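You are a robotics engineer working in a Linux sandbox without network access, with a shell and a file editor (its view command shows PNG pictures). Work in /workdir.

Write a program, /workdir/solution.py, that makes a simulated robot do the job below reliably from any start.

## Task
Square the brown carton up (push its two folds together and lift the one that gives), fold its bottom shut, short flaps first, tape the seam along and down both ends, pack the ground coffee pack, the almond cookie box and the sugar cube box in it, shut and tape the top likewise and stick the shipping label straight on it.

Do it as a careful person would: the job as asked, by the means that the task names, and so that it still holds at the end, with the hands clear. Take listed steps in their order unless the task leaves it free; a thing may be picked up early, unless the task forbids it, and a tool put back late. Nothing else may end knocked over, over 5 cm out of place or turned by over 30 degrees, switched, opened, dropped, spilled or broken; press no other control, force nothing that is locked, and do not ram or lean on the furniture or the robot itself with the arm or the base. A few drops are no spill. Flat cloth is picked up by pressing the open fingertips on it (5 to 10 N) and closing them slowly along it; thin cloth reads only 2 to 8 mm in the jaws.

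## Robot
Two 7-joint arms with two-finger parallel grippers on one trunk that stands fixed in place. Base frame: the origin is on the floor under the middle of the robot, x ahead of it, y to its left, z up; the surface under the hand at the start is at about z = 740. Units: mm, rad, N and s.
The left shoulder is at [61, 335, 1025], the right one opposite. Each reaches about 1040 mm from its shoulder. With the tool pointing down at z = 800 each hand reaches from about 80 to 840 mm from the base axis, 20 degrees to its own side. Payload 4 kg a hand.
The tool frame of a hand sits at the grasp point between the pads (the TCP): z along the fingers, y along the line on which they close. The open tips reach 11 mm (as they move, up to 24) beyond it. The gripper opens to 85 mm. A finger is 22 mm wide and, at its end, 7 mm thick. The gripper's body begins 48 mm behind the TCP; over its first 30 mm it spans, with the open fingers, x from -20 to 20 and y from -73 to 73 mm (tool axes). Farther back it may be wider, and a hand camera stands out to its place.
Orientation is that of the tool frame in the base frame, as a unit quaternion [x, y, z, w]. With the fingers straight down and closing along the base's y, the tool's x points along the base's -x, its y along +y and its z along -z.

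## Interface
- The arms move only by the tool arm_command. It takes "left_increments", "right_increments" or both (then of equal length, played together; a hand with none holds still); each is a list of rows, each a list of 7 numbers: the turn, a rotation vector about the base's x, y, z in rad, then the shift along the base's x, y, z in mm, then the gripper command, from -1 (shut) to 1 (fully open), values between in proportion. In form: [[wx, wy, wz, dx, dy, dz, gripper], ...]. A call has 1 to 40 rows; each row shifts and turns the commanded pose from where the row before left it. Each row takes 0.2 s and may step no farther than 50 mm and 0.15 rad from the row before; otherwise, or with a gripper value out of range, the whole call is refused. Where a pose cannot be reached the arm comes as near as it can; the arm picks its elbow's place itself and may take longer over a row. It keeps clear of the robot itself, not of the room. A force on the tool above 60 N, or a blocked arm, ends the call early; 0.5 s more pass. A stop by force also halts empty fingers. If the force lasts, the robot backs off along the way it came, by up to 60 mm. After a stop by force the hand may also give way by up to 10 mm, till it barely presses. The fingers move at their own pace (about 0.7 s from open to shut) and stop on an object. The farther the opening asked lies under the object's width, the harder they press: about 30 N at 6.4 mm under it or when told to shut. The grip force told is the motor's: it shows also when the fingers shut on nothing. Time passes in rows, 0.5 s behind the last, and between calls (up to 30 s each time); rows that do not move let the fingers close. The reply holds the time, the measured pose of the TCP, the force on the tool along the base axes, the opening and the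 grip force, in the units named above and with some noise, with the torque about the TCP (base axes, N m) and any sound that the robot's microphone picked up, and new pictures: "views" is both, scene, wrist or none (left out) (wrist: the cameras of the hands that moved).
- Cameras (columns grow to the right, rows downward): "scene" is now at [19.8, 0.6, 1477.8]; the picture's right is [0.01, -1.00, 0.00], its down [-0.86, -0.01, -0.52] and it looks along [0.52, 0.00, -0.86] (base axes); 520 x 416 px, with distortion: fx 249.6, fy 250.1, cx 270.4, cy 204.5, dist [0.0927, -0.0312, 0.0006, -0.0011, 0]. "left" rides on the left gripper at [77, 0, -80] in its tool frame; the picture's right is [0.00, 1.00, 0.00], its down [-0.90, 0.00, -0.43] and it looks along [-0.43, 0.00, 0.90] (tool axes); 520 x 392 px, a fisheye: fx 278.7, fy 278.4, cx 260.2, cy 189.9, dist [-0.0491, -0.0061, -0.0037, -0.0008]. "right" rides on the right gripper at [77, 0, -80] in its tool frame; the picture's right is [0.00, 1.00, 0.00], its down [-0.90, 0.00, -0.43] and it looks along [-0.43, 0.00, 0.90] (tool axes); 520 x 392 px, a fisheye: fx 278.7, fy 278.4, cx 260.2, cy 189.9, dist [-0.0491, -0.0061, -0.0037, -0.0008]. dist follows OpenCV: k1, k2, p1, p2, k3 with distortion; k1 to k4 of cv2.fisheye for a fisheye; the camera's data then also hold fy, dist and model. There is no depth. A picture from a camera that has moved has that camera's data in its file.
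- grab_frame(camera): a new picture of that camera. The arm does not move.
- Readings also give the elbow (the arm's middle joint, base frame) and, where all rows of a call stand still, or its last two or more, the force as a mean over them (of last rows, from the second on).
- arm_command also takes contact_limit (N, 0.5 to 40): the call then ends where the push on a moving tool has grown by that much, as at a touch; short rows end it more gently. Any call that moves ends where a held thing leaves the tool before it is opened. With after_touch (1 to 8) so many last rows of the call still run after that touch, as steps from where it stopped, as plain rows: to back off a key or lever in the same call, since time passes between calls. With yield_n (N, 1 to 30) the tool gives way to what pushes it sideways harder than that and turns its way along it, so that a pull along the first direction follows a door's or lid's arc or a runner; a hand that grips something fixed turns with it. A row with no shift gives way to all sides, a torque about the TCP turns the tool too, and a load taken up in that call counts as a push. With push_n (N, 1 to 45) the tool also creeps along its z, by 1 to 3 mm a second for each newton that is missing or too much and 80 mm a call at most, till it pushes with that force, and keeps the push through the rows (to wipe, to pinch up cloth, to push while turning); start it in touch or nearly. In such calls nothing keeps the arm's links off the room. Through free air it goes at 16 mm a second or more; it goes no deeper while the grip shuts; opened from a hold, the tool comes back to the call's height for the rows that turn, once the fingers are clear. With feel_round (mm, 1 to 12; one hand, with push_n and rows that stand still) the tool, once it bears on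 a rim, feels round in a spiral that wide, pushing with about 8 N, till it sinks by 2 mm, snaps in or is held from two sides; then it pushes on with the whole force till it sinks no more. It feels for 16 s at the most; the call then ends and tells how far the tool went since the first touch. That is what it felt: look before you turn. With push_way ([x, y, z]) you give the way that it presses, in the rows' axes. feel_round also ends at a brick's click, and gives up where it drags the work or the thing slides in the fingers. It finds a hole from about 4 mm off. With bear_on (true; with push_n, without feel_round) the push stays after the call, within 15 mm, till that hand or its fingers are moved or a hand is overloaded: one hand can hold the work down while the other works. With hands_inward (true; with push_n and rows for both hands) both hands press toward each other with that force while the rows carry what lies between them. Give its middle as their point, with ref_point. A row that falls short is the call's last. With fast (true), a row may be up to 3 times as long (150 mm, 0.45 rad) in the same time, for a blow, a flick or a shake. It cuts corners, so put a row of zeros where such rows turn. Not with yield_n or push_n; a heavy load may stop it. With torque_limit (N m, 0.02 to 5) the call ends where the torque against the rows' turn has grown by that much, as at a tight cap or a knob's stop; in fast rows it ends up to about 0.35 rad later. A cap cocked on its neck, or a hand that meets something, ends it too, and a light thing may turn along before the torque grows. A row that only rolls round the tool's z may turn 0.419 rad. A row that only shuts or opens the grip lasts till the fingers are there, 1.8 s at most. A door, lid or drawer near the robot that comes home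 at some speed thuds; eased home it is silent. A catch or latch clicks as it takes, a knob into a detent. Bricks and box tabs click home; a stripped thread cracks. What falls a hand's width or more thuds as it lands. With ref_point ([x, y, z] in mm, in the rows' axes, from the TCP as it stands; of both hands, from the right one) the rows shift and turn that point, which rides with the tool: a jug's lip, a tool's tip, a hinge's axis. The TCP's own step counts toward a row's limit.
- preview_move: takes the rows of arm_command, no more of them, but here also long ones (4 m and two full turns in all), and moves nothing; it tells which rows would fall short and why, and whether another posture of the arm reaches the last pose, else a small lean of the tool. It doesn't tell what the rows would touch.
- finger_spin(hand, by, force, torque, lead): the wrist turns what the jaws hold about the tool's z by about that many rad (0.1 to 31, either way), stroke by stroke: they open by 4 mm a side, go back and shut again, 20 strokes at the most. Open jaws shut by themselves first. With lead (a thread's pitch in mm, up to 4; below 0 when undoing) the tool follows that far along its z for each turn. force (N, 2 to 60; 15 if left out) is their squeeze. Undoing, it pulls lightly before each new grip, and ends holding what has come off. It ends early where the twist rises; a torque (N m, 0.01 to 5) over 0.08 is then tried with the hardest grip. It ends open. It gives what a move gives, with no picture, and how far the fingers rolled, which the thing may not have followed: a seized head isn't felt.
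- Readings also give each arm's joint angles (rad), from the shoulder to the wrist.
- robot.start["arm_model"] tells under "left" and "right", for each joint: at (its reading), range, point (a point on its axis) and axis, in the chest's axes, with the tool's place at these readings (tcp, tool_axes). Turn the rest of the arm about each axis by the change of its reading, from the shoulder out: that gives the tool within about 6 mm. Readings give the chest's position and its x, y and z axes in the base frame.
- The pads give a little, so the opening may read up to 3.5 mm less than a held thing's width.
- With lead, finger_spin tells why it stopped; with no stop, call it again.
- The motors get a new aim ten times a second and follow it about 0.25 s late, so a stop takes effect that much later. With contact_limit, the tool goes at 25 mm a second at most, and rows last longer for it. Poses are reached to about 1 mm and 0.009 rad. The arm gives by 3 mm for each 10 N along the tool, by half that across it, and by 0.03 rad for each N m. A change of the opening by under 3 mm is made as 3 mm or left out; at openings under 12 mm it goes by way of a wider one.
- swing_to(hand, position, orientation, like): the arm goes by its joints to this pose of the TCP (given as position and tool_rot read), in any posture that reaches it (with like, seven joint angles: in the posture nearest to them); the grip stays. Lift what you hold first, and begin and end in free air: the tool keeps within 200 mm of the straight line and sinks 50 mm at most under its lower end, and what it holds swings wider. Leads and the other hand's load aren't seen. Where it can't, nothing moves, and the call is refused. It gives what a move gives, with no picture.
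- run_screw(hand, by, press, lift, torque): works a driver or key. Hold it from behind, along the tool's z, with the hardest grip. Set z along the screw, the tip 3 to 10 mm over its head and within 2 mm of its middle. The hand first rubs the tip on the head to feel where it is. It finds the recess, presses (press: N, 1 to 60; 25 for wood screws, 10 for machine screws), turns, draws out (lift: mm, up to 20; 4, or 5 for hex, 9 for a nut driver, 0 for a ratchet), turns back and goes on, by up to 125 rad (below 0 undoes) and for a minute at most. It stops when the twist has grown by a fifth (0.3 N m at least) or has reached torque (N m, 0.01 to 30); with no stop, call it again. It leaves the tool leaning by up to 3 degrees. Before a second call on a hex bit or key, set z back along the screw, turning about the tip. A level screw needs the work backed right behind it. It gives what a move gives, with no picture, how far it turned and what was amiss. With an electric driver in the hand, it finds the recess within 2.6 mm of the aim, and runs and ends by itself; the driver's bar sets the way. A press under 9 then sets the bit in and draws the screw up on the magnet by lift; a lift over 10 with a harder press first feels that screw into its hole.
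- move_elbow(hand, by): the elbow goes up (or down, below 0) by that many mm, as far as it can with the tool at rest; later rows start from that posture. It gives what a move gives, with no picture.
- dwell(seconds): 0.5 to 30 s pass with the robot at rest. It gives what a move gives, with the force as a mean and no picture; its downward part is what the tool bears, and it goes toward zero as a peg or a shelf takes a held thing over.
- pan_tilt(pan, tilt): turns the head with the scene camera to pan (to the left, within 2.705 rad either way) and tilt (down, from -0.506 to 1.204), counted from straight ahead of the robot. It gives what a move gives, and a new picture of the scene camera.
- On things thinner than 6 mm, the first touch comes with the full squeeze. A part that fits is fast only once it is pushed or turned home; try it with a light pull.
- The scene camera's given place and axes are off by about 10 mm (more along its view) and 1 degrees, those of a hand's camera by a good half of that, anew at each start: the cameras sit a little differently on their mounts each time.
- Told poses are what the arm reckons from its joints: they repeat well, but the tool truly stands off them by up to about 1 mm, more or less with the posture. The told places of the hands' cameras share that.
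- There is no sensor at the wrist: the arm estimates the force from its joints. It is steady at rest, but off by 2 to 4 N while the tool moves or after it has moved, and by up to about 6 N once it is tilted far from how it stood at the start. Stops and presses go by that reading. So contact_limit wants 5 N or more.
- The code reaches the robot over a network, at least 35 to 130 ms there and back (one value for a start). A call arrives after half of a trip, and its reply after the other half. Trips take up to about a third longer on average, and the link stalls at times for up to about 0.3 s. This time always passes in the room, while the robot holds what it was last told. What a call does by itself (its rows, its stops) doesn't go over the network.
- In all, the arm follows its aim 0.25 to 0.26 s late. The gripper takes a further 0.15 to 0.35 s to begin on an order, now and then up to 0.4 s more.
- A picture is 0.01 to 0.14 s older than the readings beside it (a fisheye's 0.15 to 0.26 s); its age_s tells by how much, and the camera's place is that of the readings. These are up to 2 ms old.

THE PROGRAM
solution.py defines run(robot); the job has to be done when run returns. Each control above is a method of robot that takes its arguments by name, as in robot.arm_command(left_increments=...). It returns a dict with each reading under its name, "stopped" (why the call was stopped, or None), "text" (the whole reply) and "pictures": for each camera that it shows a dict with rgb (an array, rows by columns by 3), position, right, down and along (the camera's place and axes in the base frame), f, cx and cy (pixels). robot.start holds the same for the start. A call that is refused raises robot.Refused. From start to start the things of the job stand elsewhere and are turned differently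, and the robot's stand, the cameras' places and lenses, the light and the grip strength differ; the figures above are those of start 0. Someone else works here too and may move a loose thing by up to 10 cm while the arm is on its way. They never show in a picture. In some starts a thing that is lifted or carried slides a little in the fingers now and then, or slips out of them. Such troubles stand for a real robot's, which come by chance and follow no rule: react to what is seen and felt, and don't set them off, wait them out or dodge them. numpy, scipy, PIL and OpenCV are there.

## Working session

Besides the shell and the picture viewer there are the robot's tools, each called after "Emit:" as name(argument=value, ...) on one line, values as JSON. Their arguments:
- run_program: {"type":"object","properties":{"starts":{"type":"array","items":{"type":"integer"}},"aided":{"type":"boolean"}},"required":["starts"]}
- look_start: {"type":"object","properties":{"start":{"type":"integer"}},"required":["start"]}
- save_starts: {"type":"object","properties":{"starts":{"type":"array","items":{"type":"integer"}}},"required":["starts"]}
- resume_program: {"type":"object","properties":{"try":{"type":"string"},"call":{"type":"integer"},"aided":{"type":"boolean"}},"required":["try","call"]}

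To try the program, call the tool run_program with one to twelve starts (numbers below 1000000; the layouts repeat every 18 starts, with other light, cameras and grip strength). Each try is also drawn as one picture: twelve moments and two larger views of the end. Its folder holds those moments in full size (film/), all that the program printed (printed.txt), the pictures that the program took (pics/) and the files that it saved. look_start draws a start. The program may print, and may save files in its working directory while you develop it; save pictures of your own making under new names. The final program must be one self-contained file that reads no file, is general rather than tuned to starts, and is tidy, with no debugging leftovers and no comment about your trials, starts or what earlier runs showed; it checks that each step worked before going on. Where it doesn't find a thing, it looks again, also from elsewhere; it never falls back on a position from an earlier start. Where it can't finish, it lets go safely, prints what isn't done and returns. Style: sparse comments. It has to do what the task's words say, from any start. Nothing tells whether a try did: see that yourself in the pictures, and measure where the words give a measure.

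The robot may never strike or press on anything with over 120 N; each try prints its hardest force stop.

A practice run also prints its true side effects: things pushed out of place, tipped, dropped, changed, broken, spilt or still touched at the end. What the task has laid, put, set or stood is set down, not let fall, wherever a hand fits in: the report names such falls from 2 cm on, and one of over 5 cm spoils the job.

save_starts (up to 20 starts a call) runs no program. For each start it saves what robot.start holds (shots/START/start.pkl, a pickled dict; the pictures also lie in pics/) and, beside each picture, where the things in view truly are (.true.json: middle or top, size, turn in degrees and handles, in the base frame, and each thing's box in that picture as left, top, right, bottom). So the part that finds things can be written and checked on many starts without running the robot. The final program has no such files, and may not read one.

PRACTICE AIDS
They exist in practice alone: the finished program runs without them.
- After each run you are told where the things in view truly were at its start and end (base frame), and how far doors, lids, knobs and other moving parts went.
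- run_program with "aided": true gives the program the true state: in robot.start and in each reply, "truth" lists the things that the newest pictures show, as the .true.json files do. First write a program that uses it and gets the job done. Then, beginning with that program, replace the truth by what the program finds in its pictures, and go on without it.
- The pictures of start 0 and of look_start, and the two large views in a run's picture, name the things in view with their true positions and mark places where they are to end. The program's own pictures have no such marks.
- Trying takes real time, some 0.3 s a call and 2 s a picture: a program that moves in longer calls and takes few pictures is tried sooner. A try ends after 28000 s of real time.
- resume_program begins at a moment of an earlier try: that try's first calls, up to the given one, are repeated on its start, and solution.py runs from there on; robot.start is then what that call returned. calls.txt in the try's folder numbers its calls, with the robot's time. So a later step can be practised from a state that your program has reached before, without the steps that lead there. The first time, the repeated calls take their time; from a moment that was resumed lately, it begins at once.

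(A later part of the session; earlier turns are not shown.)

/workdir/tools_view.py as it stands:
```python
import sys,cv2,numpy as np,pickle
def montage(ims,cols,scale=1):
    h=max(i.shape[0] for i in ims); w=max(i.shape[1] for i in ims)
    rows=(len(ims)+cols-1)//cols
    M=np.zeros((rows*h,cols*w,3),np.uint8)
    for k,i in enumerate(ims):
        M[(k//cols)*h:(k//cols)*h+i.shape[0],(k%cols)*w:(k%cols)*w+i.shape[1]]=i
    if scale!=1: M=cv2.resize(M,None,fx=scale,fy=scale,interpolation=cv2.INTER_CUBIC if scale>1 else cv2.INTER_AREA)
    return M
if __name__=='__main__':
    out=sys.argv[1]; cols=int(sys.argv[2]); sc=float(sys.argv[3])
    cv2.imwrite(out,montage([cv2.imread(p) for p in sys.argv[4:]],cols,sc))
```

```bash
cd /workdir; cat src/45_truth.py src/50_paths.py src/60_plan.py
```

```text
def true_place(name, T):
    if name == "flat carton":
        t = T.get("brown carton")
        return t and Place(*t["centre"][:2], t["yaw"])
    t = T.get({"tape gun": "red tape gun", "label": "shipping label", "leaflet": "carton leaflet"}.get(name, name))
    if not t:
        return None
    if name == "leaflet":
        return Place(*t["centre"][:2], t["yaw"] + 90).moved(-96, 0)
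    return Place(*t["centre"][:2], t["yaw"] + 90 * (name == "label"))


def true_box(T, lying=False):
    f = T.get("brown carton")
    if not f:
        return None
    yaw = wrap(f["yaw"] + 90 * lying, 180)
    walls = [t for n, t in T.items() if n.endswith("wall")]
    if lying and walls:
        yaw = wrap(math.degrees(math.atan2(*walls[0]["axis"][1::-1])), 180)
    return Place(*f["centre"][:2], yaw).moved(0, -72)


class Eyes:
    """Stand-in that takes the pictures but reads the truth."""

    def __init__(self, bot):
        self.bot = bot

    def truth(self, cams, tag):
        T = {}
        for cam in cams:
            T.update(dbg_truth(self.bot.robot.grab_frame(camera=cam), tag, cam))
        return T

    def calibrate(self):
        self.truth(HANDS, "calibrate")

    def survey(self):
        T = self.truth(["scene"], "survey")
        T = {**KNOWN["K"][str(START[0] % 18)], **{t["name"]: t for t in self.bot.robot.start["truth"]}, **T}
        places = {n: true_place(n, T) for n in BULK}
        dbg("   missing", [n for n, p in places.items() if p is None])
        return {n: p for n, p in places.items() if p}

    def closer(self, h, places):
        T = self.truth([h], "closer")
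        eye = self.bot.p[h] + X * 77
        return {n: true_place(n, T) or p for n, p in places.items() if -330 < (middle(n, p) - eye)[0] < 40 and abs((middle(n, p) - eye)[1]) < 230}

    def find(self, name, guess, cams):
        if MOCK:
            return guess
        return true_place(name, self.truth(cams, "find " + name)) or true_place(name, self.truth(["scene"], "find " + name)) or guess

    def search(self, name):
        return true_place(name, self.truth(["scene"], "search " + name))

    def carton(self, state, guess, cam):
        if MOCK:
            return guess
        T = self.truth([cam, "scene"], "carton " + state)
        dbg_line(T, state)
        box = true_box(T, state == "lying")
        if box:
            dbg("   box off by", np.round(guess.local(box.c)[:2], 1), "%.1f" % (box.yaw - guess.yaw))
        return box or guess

    def held(self, name):
        self.truth(["left"], "held " + name)

    def gun(self, guess):
        if MOCK:
            return Gun(GUN_GRIP - X * 0.4 * MOCK[0], MOCK[0])
        t = self.truth(["right"], "gun").get("red tape gun") or self.truth(["scene"], "gun").get("red tape gun")
        if not t:
            return guess
        R, p = self.bot.R["right"], self.bot.p["right"]
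        c, h = R.T @ (vec(*t["centre"]) - p), R.T @ (vec(*t["handles"][0]) - p)
        droop = math.degrees(math.atan2((c - h)[2], (c - h)[0]))
        g = -Gun(droop=droop).R @ c
        dbg("   gun droop %.1f grip" % droop, np.round(g, 1))
        return Gun(vec(g[0], -17, g[2]), droop)


STAND_HOLD, FLIP_HOLD = ((52, 0), 35), ((0, 18), 45)
RIM_UP, RIM_DOWN, FLOOR, SHOVE, SPLAY = 106, 172, 8, 165, 60


def press_pose(h, flat, turn, z):
    """Shut fingertips over the flat carton, the two hands side by side on a line turned against its length."""
    line = flat.moved(70, 0, turn)
    point = line.at(-90 * SIDE[h], 0, z)
    return touching(within_reach(h, point * (1, 1, 0) + Z * 860, tool(-Z, line.e2)), point, -Z, 0)


def lifter_axes(flat, angle):
    return rot(flat.e2, -np.interp(angle, (40, 85), (0, 20))) @ tool(-Z, flat.e1)


def lifter_pose(flat, angle, reach=193, back=0):
    """The left fingertips at the rim of the front wall, which stands at that angle on its hinge."""
    return tips_at(lifter_axes(flat, angle), flat.at(100 - back - reach * cosd(angle), 0, 3 + reach * sind(angle)), 50, 11)


def blocker_pose(flat, lean, gap, back=0):
    """The right fingertips behind the right fold."""
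    R = tool(-Z * cosd(lean) - flat.e1 * sind(lean), -flat.e1)
    return tips_at(R, flat.at(240 - back + gap, 0, 2 + 22 * sind(lean)), 50, 11)


def opening_paths(flat):
    """Both hands from the folds to where the front wall stands upright; the carton slides to the left meanwhile."""
    left, right = [], []
    for a in (0, 3, 6, 10, *range(15, 90, 5), 89):
        k = np.clip((a - 25) / 55, 0, 1)
        left.append(lifter_pose(flat, a, 193, SHOVE * k))
        right.append(blocker_pose(flat, 46 * k, -5 + 7 * k, SHOVE * k))
    for a, gap in ((94, 6), (99, 14), (103, 26), (105, 45)):
        left.append(lifter_pose(flat, a, 193 + (a - 89) * 0.3, SHOVE))
        right.append(blocker_pose(flat, 46, gap, SHOVE))
    right += [shifted(right[-1], flat.e1 * a + Z * z) for a, z in ((40, 30), (120, 130), (150, 225))]
    return {"left": left + left[-1:] * 3, "right": right}


def bending_pose(flat, angle, lift=0):
    """The right fingertips on the top wall of the tube, close to its left fold."""
    along = np.interp(angle, (105, 114, 122, 129), (121, 128, 128, 120)) - SHOVE - 200 * cosd(angle)
    return tips_at(tool(-Z - flat.e1 * 1.6, -flat.e1), flat.at(along, 0, 6.5 + lift + 200 * sind(angle)), 50, -11)


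def clamp_pose(h, box, z, roll, gap, hold, most):
    """A hand flat on a long wall. The carton's middle is z over the table; roll is 0 upright, 90 lying, 180 bottom up.
    hold is the hands' place across the carton and towards its top, most how steeply they come down on it when it stands."""
    inward, up, slope = -SIDE[h] * box.e2, Z * cosd(roll) + box.e1 * sind(roll), most * cosd(roll)
    grip = box.at(0, 0, z) + np.cross(up, box.e2) * hold[0] + up * hold[1]
    edge = math.copysign(11, slope)
    gap *= 1 + 3 * sind(slope)**2 * (gap < 0)
    return tips_at(tool(inward * cosd(slope) - up * sind(slope), up), grip + up * edge - inward * (74 + gap), 60, edge)


def standing_path(h, tube, spot, gap):
    path = [clamp_pose(h, tube, z, 90, gap, *STAND_HOLD) for z in (104, 210)]
    return path + [clamp_pose(h, tube.toward(spot, k * k), 210, 90 + 90 * k, gap, *STAND_HOLD) for k in np.linspace(0, 1, 13)[1:]]


def flipping_path(h, box, spot, gap):
    """The carton is turned over in the air before the robot, where both wrists have room."""
    air = Place(450, -130, 3)
    path = [clamp_pose(h, box, z, 180, gap, *FLIP_HOLD) for z in (121, 215)]
    for k in np.linspace(0, 1, 25)[1:]:
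        there = min(1, 3.5 * k, 3.5 * (1 - k))
        path.append(clamp_pose(h, (box if k < 0.5 else spot).toward(air, there), 215 + 30 * there, 180 - 180 * k, gap, *FLIP_HOLD))
    return path


class Flap:
    """A hand's poses on a flap that it bends by some angle from upright, away from out. The hand leans to its own side."""

    def __init__(self, h, box, hinge, out, opening, reach, leans):
        self.side, self.across, self.hinge, self.out, self.opening, self.reach, self.leans = SIDE[h], box.e2, hinge, out, opening, reach, leans

    def pose(self, angle, lift=0):
        R = tool(-Z - self.across * self.side * np.interp(angle, (-45, 15), self.leans), -self.across)
        n, along = -Z * sind(angle) - self.out * cosd(angle), Z * cosd(angle) - self.out * sind(angle)
        return touching(R, self.hinge + along * self.reach - n * (4 + lift), n, self.opening)

    def approach(self, splay):
        """The way to the outer face of a flap that stands out by up to splay."""
        pose = self.pose(-splay, 18 - splay / 6)
        return [shifted(pose, self.out * splay * 0.45 + Z * 70), shifted(pose, self.out * splay * 0.45), pose]


def short_flaps(box, rim):
    return {h: Flap(h, box, box.at(-100 * s, -8 * s, rim - 4), -box.e1 * s, 0, 46, (0.38, 0.38)) for h, s in SIDE.items()}


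def long_flaps(box, rim):
    return {h: Flap(h, box, box.at(0, 70 * s, rim), box.e2 * s, 60, 50, (0.75, 1.2)) for h, s in SIDE.items()}


def spread_flaps(box, rim):
    return {h: Flap(h, box, box.at(0, 74 * s, rim), -box.e2 * s, 30, 48, (0.4, 0.4)) for h, s in SIDE.items()}


def span_pose(box, rim):
    """The open left hand across the seam, one finger on each long flap."""
    return tips_at(tool(-Z, -box.e1), box.at(-50, 0, rim + 4), 85)


def side_pose(box, rim):
    """The left hand on the left rim of the shut carton, clear of the seam."""
    return tips_at(tool(-Z - box.e2 * 0.9, -box.e2), box.at(0, 60, rim + 11), 85)


ROLLER, ROLLER_R = vec(141, -50, 0), 12.5
GUN_GRIP, FAR_LEAN, NEAR_LEAN = vec(-43, -17, 1), -12, -51


class Gun:
    """The tape gun as the right hand holds it: the TCP's place and axes in the gun's frame."""

    def __init__(self, p=GUN_GRIP, droop=0):
        self.p, self.droop, self.R = p, droop, rot(Y, -droop) @ FORWARD

    def pose(self, box, a, z, lean, b=0):
        """The hand's pose with the roller at that place of the carton; lean 0 is nose down, below 0 nose ahead."""
        nose, back = -Z * cosd(lean) - box.e1 * sind(lean), box.e1 * cosd(lean) - Z * sind(lean)
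        A = np.column_stack([nose, back, np.cross(nose, back)])
        return box.at(a, b, z) + A @ (self.p - ROLLER), A @ self.R, 0

    def roller(self, p, R):
        return p + R @ self.R.T @ (ROLLER - self.p)

    def course(self, box, top, lean):
        """The outline of the whole run, from beside the far wall to the cut."""
        marks = ((135, top + 70, -25, -100), (140, top + 20, -25), (140, top - 50, lean), (112, top - 50, lean), (112, top + 8, lean),
                 (0, top + 8, lean), (-110, top + 8, -51), (-110, top - 64, -51), (-110, top - 64, -40), (-135, top - 64, -36), (-135, top - 30, -30, -120))
        return [self.pose(box, *m) for m in marks]


def label_poses(label, goal, top):
    """The left hand level beside the label's free end, on it, and holding it just over the goal."""
    d = rot(Z, -72) @ X
    R, corner = tool(d, np.cross(Z, d)), -39 * X - 12 * d
    take = [(label.put(corner + Z * 75 - d * back), label.R @ R, 30) for back in (68, 24)]
    return *take, tips_at(goal.R @ R @ rot(X, 15), goal.put(corner + Z * (top + 10)), 0)


def overlook_pose(box, top):
    """The right hand with its camera straight over the carton."""
    R = tool(-Z + box.e1 * 0.2, box.e1)
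    return box.at(25, 0, top + 235) - R @ (77, 0, -80), R, 85


def grasp_pose(place, size):
    """The left hand on one of the goods, leaning so that its camera and its back stand out equally far."""
    R = tool(-Z + place.e1 * 0.17, place.e1)
    return (*tips_at(R, place.at(3, 0, size[2] - 22), size[1])[:2], size[1] + 18)


def stow_pose(box, size, along, level):
    """The left hand with one of the goods in the carton, leaning away from the nearer end."""
    place = box.moved(along, 0, -90)
    p, R, opening = grasp_pose(place, size)
    lean, middle = rot(box.e2, -along / 3), place.at(0, 0, size[2] / 2)
    return middle + lean @ (p - middle) + Z * (level + size[1] / 2 * sind(abs(along) / 3)), lean @ R, opening


def first_easy(arms, ranked, paths, enough=0.2, tries=14):
    """The first of the ranked (cost, place) whose paths the arms manage well, else the best of them."""
    top, choice = -9.0, None
    for cost, place in ranked[:tries]:
        ease = 9.0
        for h, path in paths(place):
            ease = min(ease, arms[h].best(path)[0])
            if ease <= top:
                break
        dbg("   try %.0f %.0f %.0f cost %.0f ease %.2f" % (*place.c[:2], place.yaw, cost, ease))
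        if ease > top:
            top, choice = ease, place
        if ease > enough:
            break
    if choice is None:
        raise Trouble("there is no room to work in")
    return choice


def spaced(ranked):
    """The ranked places without those that lie close to a better one."""
    out = []
    for cost, place in sorted(ranked, key=lambda r: r[0]):
        if all(norm(place.c - p.c) + 4 * abs(place.yaw - p.yaw) > 28 for _, p in out):
            out.append((cost, place))
        if len(out) == 60:
            break
    return out


def squaring_place(arms, places):
    """Where the flat carton has to lie so that both hands fit at its folds."""
    flat = places["flat carton"]
    room, depth = Room({k: v for k, v in places.items() if k != "flat carton"}), ground(places)
    zero = Place(0, 0, 0)
    poses = [lifter_pose(zero, 0, 207), blocker_pose(zero, 0, 7), *opening_paths(zero)["right"][6:20:3]]
    hands = zero.local(np.vstack([hand_points(p) for p in poses]))
    hands = hands[hands[:, 2] < 90]
    rim, walls = outline(-100, 241, -121, 121, 5), block(-60, 200, -45, 45, 0, 0)
    centre = flat.at(70, 0)
    options = [flat] + [Place(centre[0] + dx, centre[1] + dy, yaw).moved(-70, 0)
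                        for dx in range(-240, 181, 20) for dy in range(-90, 91, 10) for yaw in range(-120, -59, 6)]
    ranked = []
    for group in (options[i:i + 200] for i in range(0, len(options), 200)):
        fingers, edges = (room.gap(np.array([o.put(points) for o in group])) for points in (hands, rim))
        inside = depth(np.array([o.put(walls) for o in group])).min(-1)
        for o, f, e, d in zip(group, fingers, edges, inside):
            x, y, _ = o.at(70, 0)
            cost = 4 * max(0, 14 - f) + 20 * max(0, 4 - f) + 3 * max(0, -d) + 0.05 * abs(o.yaw + 88)**1.7 + 0.3 * max(0, 380 - x)
            cost += 0.8 * max(0, norm((o.at(140 - SHOVE, 0) - (61, 335, TABLE))) - 700)
            if o is not flat:
                cost += 15 + 5 * max(0, 10 - e) + 0.08 * norm(o.at(70, 0) - centre) + 0.1 * abs(o.yaw - flat.yaw)
            ranked.append((cost, o))
    least = min(4, room.gap(flat.put(rim))) - 6
    ranked = spaced((cost + 6 * max(0, least - room.gap(np.vstack([slide_place(flat, o, k).put(rim) for k in np.linspace(0, 1, 9)]))), o)
                    for cost, o in sorted(ranked, key=lambda r: r[0])[:250])

    def paths(o):
        tube = o.moved(170 - SHOVE, 0, 90)
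        yield "left", opening_paths(o)["left"][::8]
        yield "right", opening_paths(o)["right"][::8] + [bending_pose(o, 100, 30), bending_pose(o, 129)]
        for h in HANDS:
            yield h, [clamp_pose(h, tube, z, 90, gap, *STAND_HOLD) for z, gap in ((200, 45), (104, 45), (104, -6), (210, -6))]
    return first_easy(arms, ranked, paths)


def slide_place(flat, goal, k):
    return flat.moved(70, 0).toward(goal.moved(70, 0), k).moved(-70, 0)


def working_place(arms, places, depth, rim, droops):
    """Where the carton has to stand: clear of the things, its seam in the direction that suits the arm with the gun."""
    room, zero = Room(places), Place(0, 0, 0)
    poses = [clamp_pose(h, zero, z, roll, gap, *hold) for h in HANDS for gap in (0, 30)
             for z, roll, hold in ((121, 180, STAND_HOLD), (121, 180, FLIP_HOLD), (55, 0, FLIP_HOLD))]
    hands = zero.local(np.vstack([hand_points(p) for p in poses]))
    hands = hands[hands[:, 2] < 110]
    gun = np.vstack([drum(112, 0, 32, rim - 60, rim - 30, 8), drum(150, 0, 32, rim - 60, rim - 30, 8), drum(200, 0, 30, rim + 20, rim + 90, 8)])
    body = outline(-104, 104, -74, 74, 5)
    ranked = []
    for x, y in itertools.product(range(400, 611, 10), range(-330, -89, 10)):
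        yaw = math.degrees(math.atan2(y + 345, x - 60)) - (x - 480) * 0.065 + np.interp(np.mean(droops), (0, 17, 35), (-5, 0, 4))
        o = Place(x, y, yaw)
        near = min(room.gap(o.put(hands)), room.gap(o.put(gun)))
        cost = 2 * max(0, 45 - room.gap(o.put(body))) + 3 * max(0, 15 - near) + 20 * max(0, 3 - min(near, room.gap(o.put(body)) - 8))
        cost += 4 * max(0, 85 - depth(o.c)) + 0.15 * math.hypot(x - 470, y + 210) + 0.5 * max(0, math.hypot(x - 61, y - 335) - 715)
        ranked.append((cost, o))

    def paths(o):
        for droop in droops:
            yield "right", Gun(GUN_GRIP - X * droop * 0.4, droop).course(o, rim + 4, FAR_LEAN)
        yield "left", [*long_flaps(o, rim)["left"].approach(SPLAY * (rim == RIM_UP)), span_pose(o, rim)]
    return first_easy(arms, spaced(ranked), paths, 0.15)
```

```bash
cd /workdir; cat src/70_job.py
```

```text
class Job:
    def __init__(self, robot):
        self.bot = Bot(robot)
        self.eyes = Eyes(self.bot)
        self.places, self.box, self.depth = {}, None, None
        self.droops = (0, 35)

    def others(self, *names):
        return {k: v for k, v in self.places.items() if k not in names}

    def park(self, *hands):
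        self.bot.travel({h: [(vec(330, -60 + 460 * SIDE[h], 1080), FORWARD, 85)] for h in hands})

    def survey(self):
        """Finds all things from the head, then has the hands' cameras look closer."""
        bot = self.bot
        self.park(*HANDS)
        self.eyes.calibrate()
        self.places = self.eyes.survey()
        left = [n for n in self.places if n != "leaflet"]
        for _ in range(4):
            poses = {}
            for h in HANDS:
                own = np.array([middle(n, self.places[n]) for n in left if (n in ("flat carton", "tape gun")) == (h == "right")])
                if len(own):
                    ahead = own[own[:, 0] > own[:, 0].max() - 270]
                    poses[h] = vec(np.clip(ahead[:, 0].mean() + 40, 380, 690), (ahead[:, 1].min() + ahead[:, 1].max()) / 2, SAFE)
            if len(poses) == 2:
                poses["left"][1] = max(poses["left"][1], poses["right"][1] + 260)
            bot.travel({h: [reaching(h, (p, FORWARD, 85))] for h, p in poses.items()}, settle=1)
            for h in poses:
                seen = self.eyes.closer(h, {n: self.places[n] for n in left})
                self.places.update(seen)
                left = [n for n in left if n not in seen]
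            if not left:
                break
        self.depth = ground(self.places)

    def refind(self, name, cams):
        """Looks at a thing once more; tells whether it still lies where it did."""
        before, now = self.places[name], self.eyes.find(name, self.places[name], cams)
        if now is None:
            self.park(*HANDS)
            now = self.eyes.search(name)
        self.places[name] = now
        return norm(now.c - before.c) < 14 and abs(wrap(now.yaw - before.yaw)) < 6

    def slide(self, goal):
        """Drags the flat carton under the fingertips of both hands."""
        bot, flat = self.bot, self.places["flat carton"]
        turn = wrap(-90 - (flat.yaw + goal.yaw) / 2)

        def way(h, z):
            return [press_pose(h, slide_place(self.places["flat carton"], goal, k), turn, z) for k in np.linspace(0, 1, 6)]
        bot.travel({h: way(h, 110)[:1] + way(h, 6) for h in HANDS}, 880, settle=1)
        if not self.refind("flat carton", HANDS):
            return
        bot.both(lambda h: way(h, 25)[:1], step=30)
        bot.both(lambda h: way(h, 5.5)[:1], step=6, settle=1)
        bot.both(lambda h: way(h, 5.5), step=18, turn=0.08, settle=1)
        bot.both(lambda h: way(h, 110)[-1:], settle=1)
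        self.places["flat carton"] = goal
        self.refind("flat carton", HANDS)

    def square(self):
        """Pushes the folds together, lifts the left one and bends it past upright so that the tube stays open."""
        bot = self.bot
        for _ in range(6):
            flat = self.places["flat carton"]
            goal = squaring_place(bot.arm, self.places)
            if goal is not flat:
                self.slide(goal)
                continue

            def folds(h, z=0, gap=8):
                flat = self.places["flat carton"]
                return shifted(lifter_pose(flat, 0, 200 + gap) if h == "left" else blocker_pose(flat, 0, gap + 1), Z * z)
            ways = opening_paths(flat)
            bot.travel({h: [folds(h, 85), folds(h), *ways[h][::4], ways[h][-1]] for h in HANDS}, 870, settle=1)
            if not self.refind("flat carton", HANDS):
                continue
            bot.both(lambda h: [folds(h, 62)])
            if not bot.both(lambda h: [folds(h)], step=8, touch=12) and bot.both(lambda h: [folds(h, 0, -9)], step=4, touch=8):
                break
            bot.both(lambda h: [shifted(bot.pose(h), Z * 90)])
        else:
            raise Trouble("the flat carton can't be taken by its folds")
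        flat = self.places["flat carton"]
        flat = flat.moved(flat.local((bot.p["left"] + bot.p["right"]) / 2)[0] - 70, 0)
        bot.play(opening_paths(flat), step=25, settle=1)
        dbg_peek(bot, "open")
        bot.go("right", bending_pose(flat, 105, 35), bending_pose(flat, 105, 10), step=40)
        bot.go("right", *(bending_pose(flat, a) for a in (105, 109, 114)), step=8)
        dbg_peek(bot, "taken")
        bot.play({"left": [shifted(bot.pose("left"), Z * 30 - flat.e1 * 60)], "right": [bending_pose(flat, a) for a in (120, 125, 129)]}, step=20, settle=1)
        dbg_peek(bot, "bent")
        bot.wait(12)
        bot.go("right", *(bending_pose(flat, a) for a in range(125, 99, -5)), bending_pose(flat, 94, 8), bending_pose(flat, 92, 45), step=14)
        self.box = flat.moved(170 - SHOVE, 0, 90)
        dbg_peek(bot, "free")
        del self.places["flat carton"]

    def look_over(self, state, top):
        """Measures the carton from above with the right hand's camera; the left hand waits beside it."""
        p = self.bot.p["left"]
        aside = vec(430, max(p[1], self.box.c[1] + 270), max(p[2], 1000))
        self.bot.travel({"right": [overlook_pose(self.box, top)], "left": [(aside, FORWARD, 85)]}, 1000, settle=1)
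        box = self.eyes.carton(state, self.box, "right")
        if box is None:
            raise Trouble("the carton isn't seen " + state)
        self.box = box

    def carry(self, path, down):
        """Takes the carton between both hands along path(hand, gap) and sets it down at down(hand, lift, gap)."""
        bot = self.bot
        bot.travel({h: [shifted(path(h, 45)[0], Z * 60), *path(h, -6)[::3], down(h, 0, -6), down(h, 60, 45)] for h in HANDS})
        bot.both(lambda h: path(h, 45)[:1] + path(h, 22)[:1], settle=3)
        free = dict(bot.force)
        for gap in (-6, -10, -14):
            bot.both(lambda h: path(h, gap)[:1], step=6, settle=3)
            squeeze = np.mean([(bot.force[h] - free[h]) @ self.box.e2 * SIDE[h] for h in HANDS])
            dbg("   squeeze %.1f at %d" % (squeeze, gap))
            if squeeze > 6:
                break
        else:
            raise Trouble("the hands don't hold the carton")
        bot.both(lambda h: path(h, gap) + [down(h, 12, gap)], step=25, settle=2)
        dbg_peek(bot, "over")
        bot.both(lambda h: [down(h, -2, gap)], step=4, settle=1)
        dbg_peek(bot, "set")
        bot.both(lambda h: [shifted(bot.pose(h), down(h, 0, 8)[0] - down(h, 0, gap)[0])], step=8)
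        bot.both(lambda h: [down(h, 25, 30), down(h, 130, 60)], step=35)

    def stand(self):
        """Squares the tube between the hands and stands it bottom up."""
        self.look_over("lying", 208)
        tube, spot = self.box, working_place(self.bot.arm, self.places, self.depth, RIM_DOWN, self.droops)
        self.carry(lambda h, gap: standing_path(h, tube, spot, gap), lambda h, lift, gap: clamp_pose(h, spot, 121 + lift, 180, gap, *STAND_HOLD))
        self.box = spot
        self.look_over("open, bottom up", 241)

    def flip(self):
        self.look_over("shut, bottom up", RIM_DOWN + 4)
        box, spot = self.box, working_place(self.bot.arm, self.places, self.depth, RIM_UP, self.droops)
        self.carry(lambda h, gap: flipping_path(h, box, spot, gap), lambda h, lift, gap: clamp_pose(h, spot, 55 + lift, 0, gap, *FLIP_HOLD))
        self.box = spot

    def spread(self):
        """Bends the long top flaps outward, to make room for the hand."""
        bot, flaps = self.bot, spread_flaps(self.box, RIM_UP)
        bot.travel({h: [shifted(f.pose(0, 8), Z * 60 - f.out * 50), f.pose(0, 8), f.pose(90)] for h, f in flaps.items()}, 990)
        bot.both(lambda h: [shifted(flaps[h].pose(0, 8), Z * 50), flaps[h].pose(0, 8)], step=20)
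        bot.both(lambda h: [flaps[h].pose(a) for a in range(0, 86, 17)], step=14, settle=6)
        dbg_peek(bot, "spread")
        bot.both(lambda h: [flaps[h].pose(60), flaps[h].pose(35), shifted(flaps[h].pose(30), Z * 80)], step=25)
        self.look_over("open", RIM_UP + 70)

    def shut(self, rim, splay):
        """Folds the short flaps, then the long ones, which stand out by up to splay; the left hand stays on the seam."""
        bot, box = self.bot, self.box
        short, long = short_flaps(box, rim), long_flaps(box, rim)

        def fold(h):
            return [long[h].pose(a) for a in range(-splay, 91, 15)] + [long[h].pose(90, -3)]
        span, side = span_pose(box, rim), side_pose(box, rim)
        onto = [reaching("left", (span[0] + Z * 85 + box.e2 * 40, tool(-Z, -box.e1 - box.e2), 85)), reaching("left", shifted(span, Z * 55))]
        ways = {h: [shifted(f.pose(0, 22), Z * 50), f.pose(0, 22), f.pose(120), *long[h].approach(splay), long[h].pose(90)] for h, f in short.items()}
        ways["left"] += [*onto, span, side]
        bot.travel(ways, TABLE + rim + 120)
        bot.both(lambda h: [short[h].pose(0, 22)], step=25)
        bot.both(lambda h: [short[h].pose(a) for a in range(0, 121, 15)], step=14, settle=12)
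        dbg_peek(bot, "short")
        press = tips_at(tool(-Z, -box.e2), box.at(0, -38, rim - 20), 85)
        off = {h: [f.pose(70), shifted(f.pose(60), Z * 75)] for h, f in short.items()}
        bot.play({"left": off["left"] + long["left"].approach(splay), "right": off["right"] + [shifted(press, Z * 115), shifted(press, Z * 70)]}, step=40)
        bot.go("right", press, step=14, settle=1)
        dbg_peek(bot, "pressed")
        bot.go("left", *fold("left"), step=16, settle=1)
        dbg_peek(bot, "long 1")
        bot.go("right", shifted(press, Z * 115), *long["right"].approach(splay))
        bot.go("right", *fold("right"), step=16, settle=6)
        dbg_peek(bot, "long 2")
        off = {h: [f.pose(60), shifted(f.pose(45), Z * 40)] for h, f in long.items()}
        bot.play({"left": off["left"] + onto[:1], "right": off["right"] + [(box.at(0, -210, rim + 130), FORWARD, 60)]})
        bot.go("left", onto[1], settle=2)
        free = bot.force["left"][2]
        bot.go("left", shifted(span, Z * 20), shifted(span, -Z * 15), step=12, settle=3)
        bot.shift("left", Z * np.clip((bot.force["left"][2] - free - 24) / 2, -8, 5), settle=3)
        dbg_peek(bot, "span %.1f" % (bot.force["left"][2] - free))
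        box = self.eyes.carton("shut, bottom up" if rim == RIM_DOWN else "shut", box, "left")
        if box is None or not 10 < bot.force["left"][2] - free < 40:
            raise Trouble("the flaps don't shut")
        self.box = box

    def fetch_gun(self):
        bot = self.bot

        def grip(z):
            gun = self.places["tape gun"]
            return gun.at(*GUN_GRIP[:2], 29 + GUN_GRIP[2] + z), gun.R @ FORWARD, 55
        for _ in range(4):
            bot.travel({"right": [grip(110), grip(0), grip(250)]}, 960, settle=1)
            if not self.refind("tape gun", ["right"]):
                continue
            bot.go("right", grip(50))
            if not bot.go("right", grip(0), step=8, touch=15) and 16 < bot.jaws("right", 0, 6) < 28:
                bot.go("right", (*grip(120)[:2], 0), (*grip(270)[:2], 0), step=35, settle=2, carrying=True)
                return self.eyes.gun(Gun())
            bot.jaws("right", 55)
        raise Trouble("the tape gun can't be taken")

    def return_gun(self, gun):
        """Lowers the gun onto its place; if its nose hangs, it turns level in the fingers as it lands."""
        bot, home = self.bot, self.places["tape gun"]

        def grip(z):
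            return home.at(*gun.p[:2], max(29 + gun.p[2], 27) + z), home.R @ FORWARD, 0
        hang = 205 * sind(max(gun.droop, 0))
        bot.travel({"right": [grip(250), grip(0)]}, carrying=True)
        bot.go("right", grip(hang + 20), carrying=True)
        bot.go("right", grip(0), step=10, settle=1)
        bot.jaws("right", 55)
        bot.shift("right", Z * 110, settle=1)
        self.refind("tape gun", ["right"])

    def tape(self, rim):
        """Rolls tape up the far wall, along the seam and down the near wall, and cuts it there."""
        bot, box, top = self.bot, self.box, rim + 4
        gun = self.fetch_gun()

        def roll(*marks, **how):
            """Returns how far the roller is held off its last mark, along the carton's axes."""
            bot.go("right", *(gun.pose(box, *m) for m in marks), carrying=True, **how)
            dbg_roller(bot, gun, box, marks[-1])
            return box.local(gun.roller(bot.p["right"], bot.R["right"])) - (marks[-1][0], 0, marks[-1][1])

        def lay(where, *marks, **how):
            bot.heard = ""
            give = roll(*marks, settle=2, **how)
            if "rip" not in bot.heard:
                dbg("   NO RIP", where)
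            return give
        bot.travel({"right": gun.course(box, top, FAR_LEAN)}, carrying=True)
        roll((140, top + 20, FAR_LEAN), (130, top - 50, FAR_LEAN), step=30, settle=2)
        gun = self.eyes.gun(gun)
        far = 108
        for _ in range(4):
            give = roll((far, top - 50, FAR_LEAN), step=4, settle=2)[0]
            if give > 6.5:
                break
            far -= min(8.5 - give, 7)
        else:
            raise Trouble("the tape gun doesn't meet the carton")
        lay("up the far end", (far, top - 3, FAR_LEAN), step=6)
        over = top + 6
        give = lay("onto the top", (far, top, FAR_LEAN), (far - 2, top + 4, FAR_LEAN), (far - 6, over, FAR_LEAN), (80, over, FAR_LEAN), step=4)[2]
        over += np.clip(give - 4, -4, 4)
        roll((78, over, FAR_LEAN))
        dbg_peek(bot, "on top", "left")
        side = side_pose(box, rim)
        bot.go("left", shifted(span_pose(box, rim), Z * 12), (side[0] + box.e2 * 40 - box.e1 * 60 + Z * 60, tool(-Z - box.e2 * 0.5, -box.e1 - box.e2), 85), shifted(side, Z * 15))
        bot.go("left", shifted(side, -Z * 10), step=10, settle=2)
        dbg_peek(bot, "side", "left")
        gun = self.eyes.gun(gun)
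        lay("along the seam", (0, over, FAR_LEAN), step=8)
        lay("along the seam", (-96, over, NEAR_LEAN), step=8)
        dbg_peek(bot, "near")
        near = -106
        give = -roll((-102, over - 1, NEAR_LEAN), (near, top, NEAR_LEAN), (near, top - 10, NEAR_LEAN), step=3, settle=2)[0]
        near += np.clip(6 - give, -4, 6)
        lay("down the near end", (near, top - 12, NEAR_LEAN), (near, top - 35, NEAR_LEAN), step=5)
        lay("down the near end", (near, top - 64, NEAR_LEAN), step=5)
        dbg_peek(bot, "down")
        for lean in (-46, -42, -38, -34):
            roll((near - (lean + 50) / 3, top - 64, lean), step=6, settle=2)
            if "snap" in bot.heard:
                break
        else:
            dbg("   NO SNAP")
        roll((-135, top - 66, -36), step=6)
        dbg_peek(bot, "cut")
        roll((-135, top - 30, -30, -120), (-80, top + 20, -25, -170), step=30)
        self.droops = (gun.droop,)
        bot.go("left", shifted(side, Z * 30 + box.e2 * 30), shifted(side, Z * 100 + box.e2 * 80))
        self.return_gun(gun)

    def pick(self, name):
        bot, size = self.bot, GOODS[name]

        def grasp(z, turn=0):
            return shifted(grasp_pose(self.places[name].moved(0, 0, turn), size), Z * z)

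        def ease(turn):
            return min(0.3, bot.arm["left"].best([grasp(200, turn), grasp(0, turn)])[0]) - abs(roll_of("left", grasp(0, turn)[1]) + 50) / 1000
        for _ in range(4):
            self.places[name] = self.places[name].moved(0, 0, max((0, 180), key=ease))
            bot.travel({"left": [grasp(85), grasp(0), grasp(200)]}, 970, settle=1)
            if not self.refind(name, ["left"]):
                continue
            bot.go("left", grasp(35))
            if not bot.go("left", grasp(0), step=8, touch=10) and abs(bot.jaws("left", size[1] - 8) + 1.5 - size[1]) < 5:
                away = unit((self.places[name].c - self.places["label"].c)) * 15
                bot.go("left", *((grasp(z)[0] + away, *bot.pose("left")[1:]) for z in (15, 205)), step=35, settle=1, carrying=True)
                return
            bot.jaws("left", size[1] + 18)
        raise Trouble("the %s can't be taken" % name)

    def pack(self):
        bot = self.bot
        self.park("right")
        for name, along, level in (("ground coffee pack", 36, FLOOR), ("almond cookie box", -36, FLOOR), ("sugar cube box", 31, FLOOR + 40)):
            size = GOODS[name]
            self.pick(name)
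            self.eyes.held(name)
            p, R, _ = stow_pose(self.box, size, along, level)
            held = bot.grip["left"]
            bot.travel({"left": [(p + Z * (200 - level), R, held), (p, R, held)]}, 965, carrying=True)
            bot.go("left", (p + Z * 14, R, held), step=20, carrying=True)
            bot.go("left", (p - Z * 3, R, held), step=4, touch=6)
            dbg_peek(bot, "stowed", "left")
            bot.jaws("left", size[1] + 12)
            bot.shift("left", Z * (200 - level), step=30, settle=1)
            del self.places[name]
            self.eyes.carton("open", self.box, "left")

    def label(self):
        """Takes the label by its free end, holds it to a long flap while the other hand sticks it, then presses it all over."""
        bot = self.bot
        self.look_over("shut", RIM_UP + 4)
        self.park("right")
        box, goal, top = self.box, self.box.moved(0, 38), RIM_UP + 4
        for _ in range(4):
            beside, on, lay = label_poses(self.places["label"], goal, top)
            bot.travel({"left": [shifted(beside, Z * 50), beside, on, shifted(on, Z * 120), shifted(lay, Z * 70), shifted(lay, -box.e1 * 40)]}, 960, settle=1)
            if self.refind("label", ["left"]):
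                break
        else:
            raise Trouble("the label can't be taken")
        label = self.places["label"]
        beside, on, lay = label_poses(label, goal, top)
        bot.go("left", beside, step=25)
        bot.go("left", on, step=10, settle=1)
        bot.jaws("left", 0, 5)
        bot.shift("left", Z * 20, step=7)
        bot.shift("left", Z * 100 - label.e1 * 30, step=30, settle=1)
        self.eyes.held("label")
        bot.go("left", shifted(lay, Z * 70), shifted(lay, Z * 35), step=35)
        finger = tips_at(tool(-Z + box.e2 * 0.6, -box.e2), goal.at(28, -5, top), 0, 11)
        bot.travel({"right": [shifted(finger, Z * 80 - box.e2 * 50), finger]}, 960)
        bot.go("left", lay, step=8, settle=1)
        dbg_peek(bot, "label down", "right")
        bot.go("right", shifted(finger, Z * 25), step=25)
        bot.go("right", shifted(finger, -Z * 8), step=4, touch=8)
        bot.go("left", (lay[0] + Z * 3, lay[1], 16), settle=3)
        bot.shift("left", -box.e1 * 40, step=6)
        dbg_peek(bot, "label free", "right")
        aside = (box.at(0, 260, top + 150), tool(-Z + lay[1][:, 2], lay[1][:, 0]), 16)
        bot.play({"left": [shifted(bot.pose("left"), Z * 40 + box.e2 * 20), aside], "right": [shifted(finger, Z * 40)]})
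        R = tool(-Z, box.e1)
        for a in (36, 0, -36):
            dab = tips_at(R, goal.at(a, 0, top), 26)
            bot.go("right", shifted(dab, Z * 25), shifted(dab, Z * 8), step=25)
            bot.go("right", shifted(dab, -Z * 10), step=4, touch=8)
            bot.go("right", shifted(dab, Z * 25), step=15)
        bot.travel({"right": [overlook_pose(box, top - 40)]}, 900, settle=1)
        self.eyes.carton("shut", box, "right")
        self.park("right")

    def steps(self):
        return (("finding the things", self.survey), ("squaring the carton", self.square), ("standing it bottom up", self.stand),
                ("folding the bottom", lambda: self.shut(RIM_DOWN, 0)), ("taping the bottom", lambda: self.tape(RIM_DOWN)),
                ("turning the carton over", self.flip), ("opening the top", self.spread), ("packing", self.pack),
                ("folding the top", lambda: self.shut(RIM_UP, SPLAY)), ("taping the top", lambda: self.tape(RIM_UP)), ("labelling", self.label))


def middle(name, place):
    return place.at(70 * (name == "flat carton"), 0)


def run(robot):
    robot = dbg_robot(robot)
    job = Job(robot)
    steps = job.steps()
    for k, (name, step) in enumerate(steps):
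        if dbg_stage(job, k, name): continue
        try:
            step()
        except (Trouble, robot.Refused) as trouble:
            dbg_fail(job, trouble)
            print("Stopped: %s. Not done: %s." % (trouble, ", ".join(n for n, _ in steps[k:])))
            return
    dbg_stage(job, len(steps), "end")
```

```bash
cd /workdir; cat lg mont.py; cat dv.py | head -70; cat dev/cam.py
```

```text
#!/bin/bash
# lg RUN_start FROM TO : compact log
grep -v "^        q" runs/$1/log.txt | sed -e 's/stopped in //' -e 's/the force on the tool changed by as muc[a-z]*/touch/' -e 's/ \(bb\|bt\|fb\|ft\|lb\|lt\|rb\|rt\)=-\?[01]\b//g' | sed -n "${2:-1},${3:-400}p" | cut -c1-${4:-150}
import sys,glob,cv2,numpy as np
run=sys.argv[1]; names=sys.argv[2:]
ims=[]
for n in names:
    crop=None
    if ':' in n: n,c=n.split(':'); crop=[int(x) for x in c.split(',')]
    im=cv2.imread(glob.glob(f'/workdir/runs/{run}/pics/{n}*.png')[0])
    if crop: im=im[crop[1]:crop[3],crop[0]:crop[2]]
    s=330/im.shape[0]; ims.append(cv2.resize(im,None,fx=s,fy=s,interpolation=cv2.INTER_CUBIC if s>1 else cv2.INTER_AREA)[:330])
rows=[np.hstack(ims[i:i+3]) for i in range(0,len(ims),3)]
W=max(r.shape[1] for r in rows)
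cv2.imwrite('/workdir/tmp/m.png',np.vstack([np.pad(r,((0,0),(0,W-r.shape[1]),(0,0))) for r in rows]))
import json,glob,os,sys
exec(open('/workdir/dev/base.py').read()); exec(open('/workdir/dev/cam.py').read())
from tools_view import montage
def loadpic(path):
    path=path.replace('.png','')
    d=json.load(open(path+'.json')); d['rgb']=cv2.imread(path+'.png')[...,::-1].copy(); return d
def load(path): return View(loadpic(path))
def plane(v,o,ex,ey,rx,ry,res=0.25,grid=10):
    a=np.arange(rx[0],rx[1],res); b=np.arange(ry[1],ry[0],-res)
    P=np.asarray(o,float)+a[None,:,None]*np.asarray(ex,float)+b[:,None,None]*np.asarray(ey,float)
    im=v.sample(P)[...,::-1].copy()
    if grid:
        ov=im.copy()
        for g in range(int(np.ceil(rx[0]/grid))*grid,int(rx[1]),grid):
            c=int(round((g-rx[0])/res)); cv2.line(ov,(c,0),(c,im.shape[0]),(255,255,0) if g%(5*grid) else (0,255,0),1)
            if g%(2*grid)==0: cv2.putText(im,str(g),(c+2,12),0,0.4,(0,255,255),1); cv2.putText(ov,str(g),(c+2,12),0,0.4,(0,255,255),1)
        for g in range(int(np.ceil(ry[0]/grid))*grid,int(ry[1]),grid):
            c=int(round((ry[1]-g)/res)); cv2.line(ov,(0,c),(im.shape[1],c),(255,255,0) if g%(5*grid) else (0,255,0),1)
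            if g%(2*grid)==0: cv2.putText(im,str(g),(2,c-2),0,0.4,(0,255,255),1); cv2.putText(ov,str(g),(2,c-2),0,0.4,(0,255,255),1)
        im=cv2.addWeighted(im,0.7,ov,0.3,0)
    return im
def save(n,im): cv2.imwrite('/workdir/tmp/'+n+'.png',im)
exec(open('/workdir/dev/kin.py').read())
import pickle
def start(s): return pickle.load(open(f'/workdir/shots/{s}/start.pkl','rb'))
def things(s):
    T={}
    for c in ('scene','left','right'):
        for t in json.load(open(f'/workdir/shots/{s}/pics/000_{c}.true.json'))['things']: T[t['name']]=t
    return T
def follow(arm,q,poses,verbose=True):
    p,R,_,_=arm.forward(q); allok=True
    for name,p1,R1 in poses:
        a=turn_between(R,R1); n=int(max(np.linalg.norm(p1-p)/30,np.linalg.norm(a)/0.1))+1; ok=True; m=9
        for k in range(1,n+1):
            q,o=arm.inverse(p+(p1-p)*k/n,Rot.from_rotvec(a*k/n).as_matrix()@R,q); ok&=o
        p,R=p1,R1; pts=arm.forward(q)[2]; allok&=ok
        if verbose: print(name.ljust(10),'ok ' if ok else 'BAD',np.round(q,2),'elbow',np.round(pts[3]),'wrist',np.round(pts[5]))
    return q,allok


class View:
    """A picture with the camera that took it."""

    def __init__(self, pic):
        self.rgb = np.asarray(pic["rgb"])
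        self.eye = vec(*pic["position"])
        self.axes = Rot.from_matrix(np.column_stack([pic["right"], pic["down"], pic["along"]])).as_matrix()
        self.f = vec(pic["f"], pic.get("fy", pic["f"]))
        self.c = vec(pic["cx"], pic["cy"])
        self.k = np.zeros(5)
        d = np.asarray(pic.get("dist", []), float)
        self.k[:len(d)] = d
        self.fisheye = pic.get("model") == "fisheye"

    def project(self, P):
        q = (np.asarray(P, float) - self.eye) @ self.axes
        x, y, z = q[..., 0], q[..., 1], q[..., 2]
        k = self.k
        if self.fisheye:
            r = np.maximum(np.hypot(x, y), 1e-9)
            t = np.arctan2(r, z)
            s = t * (1 + t**2 * (k[0] + t**2 * (k[1] + t**2 * (k[2] + t**2 * k[3])))) / r
            uv, bad = np.stack([x * s, y * s], -1), t > 1.25
        else:
            x, y = x / np.maximum(z, 1e-6), y / np.maximum(z, 1e-6)
            r = x * x + y * y
            s = 1 + r * (k[0] + r * (k[1] + r * k[4]))
            uv = np.stack([x * s + 2 * k[2] * x * y + k[3] * (r + 2 * x * x),
                           y * s + k[2] * (r + 2 * y * y) + 2 * k[3] * x * y], -1)
            bad = r > 2.6
        return np.where(bad[..., None], -1e4, uv * self.f + self.c)

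    def rays(self, uv):
        uv = np.asarray(uv, float)
        K = np.array([[self.f[0], 0, self.c[0]], [0, self.f[1], self.c[1]], [0, 0, 1]])
        pts = uv.reshape(-1, 1, 2)
        xy = cv2.fisheye.undistortPoints(pts, K, self.k[:4]) if self.fisheye else cv2.undistortPoints(pts, K, self.k)
        d = np.concatenate([xy.reshape(-1, 2), np.ones((len(pts), 1))], 1) @ self.axes.T
        return (d / np.linalg.norm(d, axis=1, keepdims=True)).reshape(uv.shape[:-1] + (3,))

    def at_height(self, uv, z):
        d = self.rays(uv)
        return self.eye + d * ((z - self.eye[2]) / d[..., 2])[..., None]

    def sample(self, P, image=None):
        uv = self.project(P).astype(np.float32)
        return cv2.remap(self.rgb if image is None else image, uv[..., 0], uv[..., 1], cv2.INTER_LINEAR)
```

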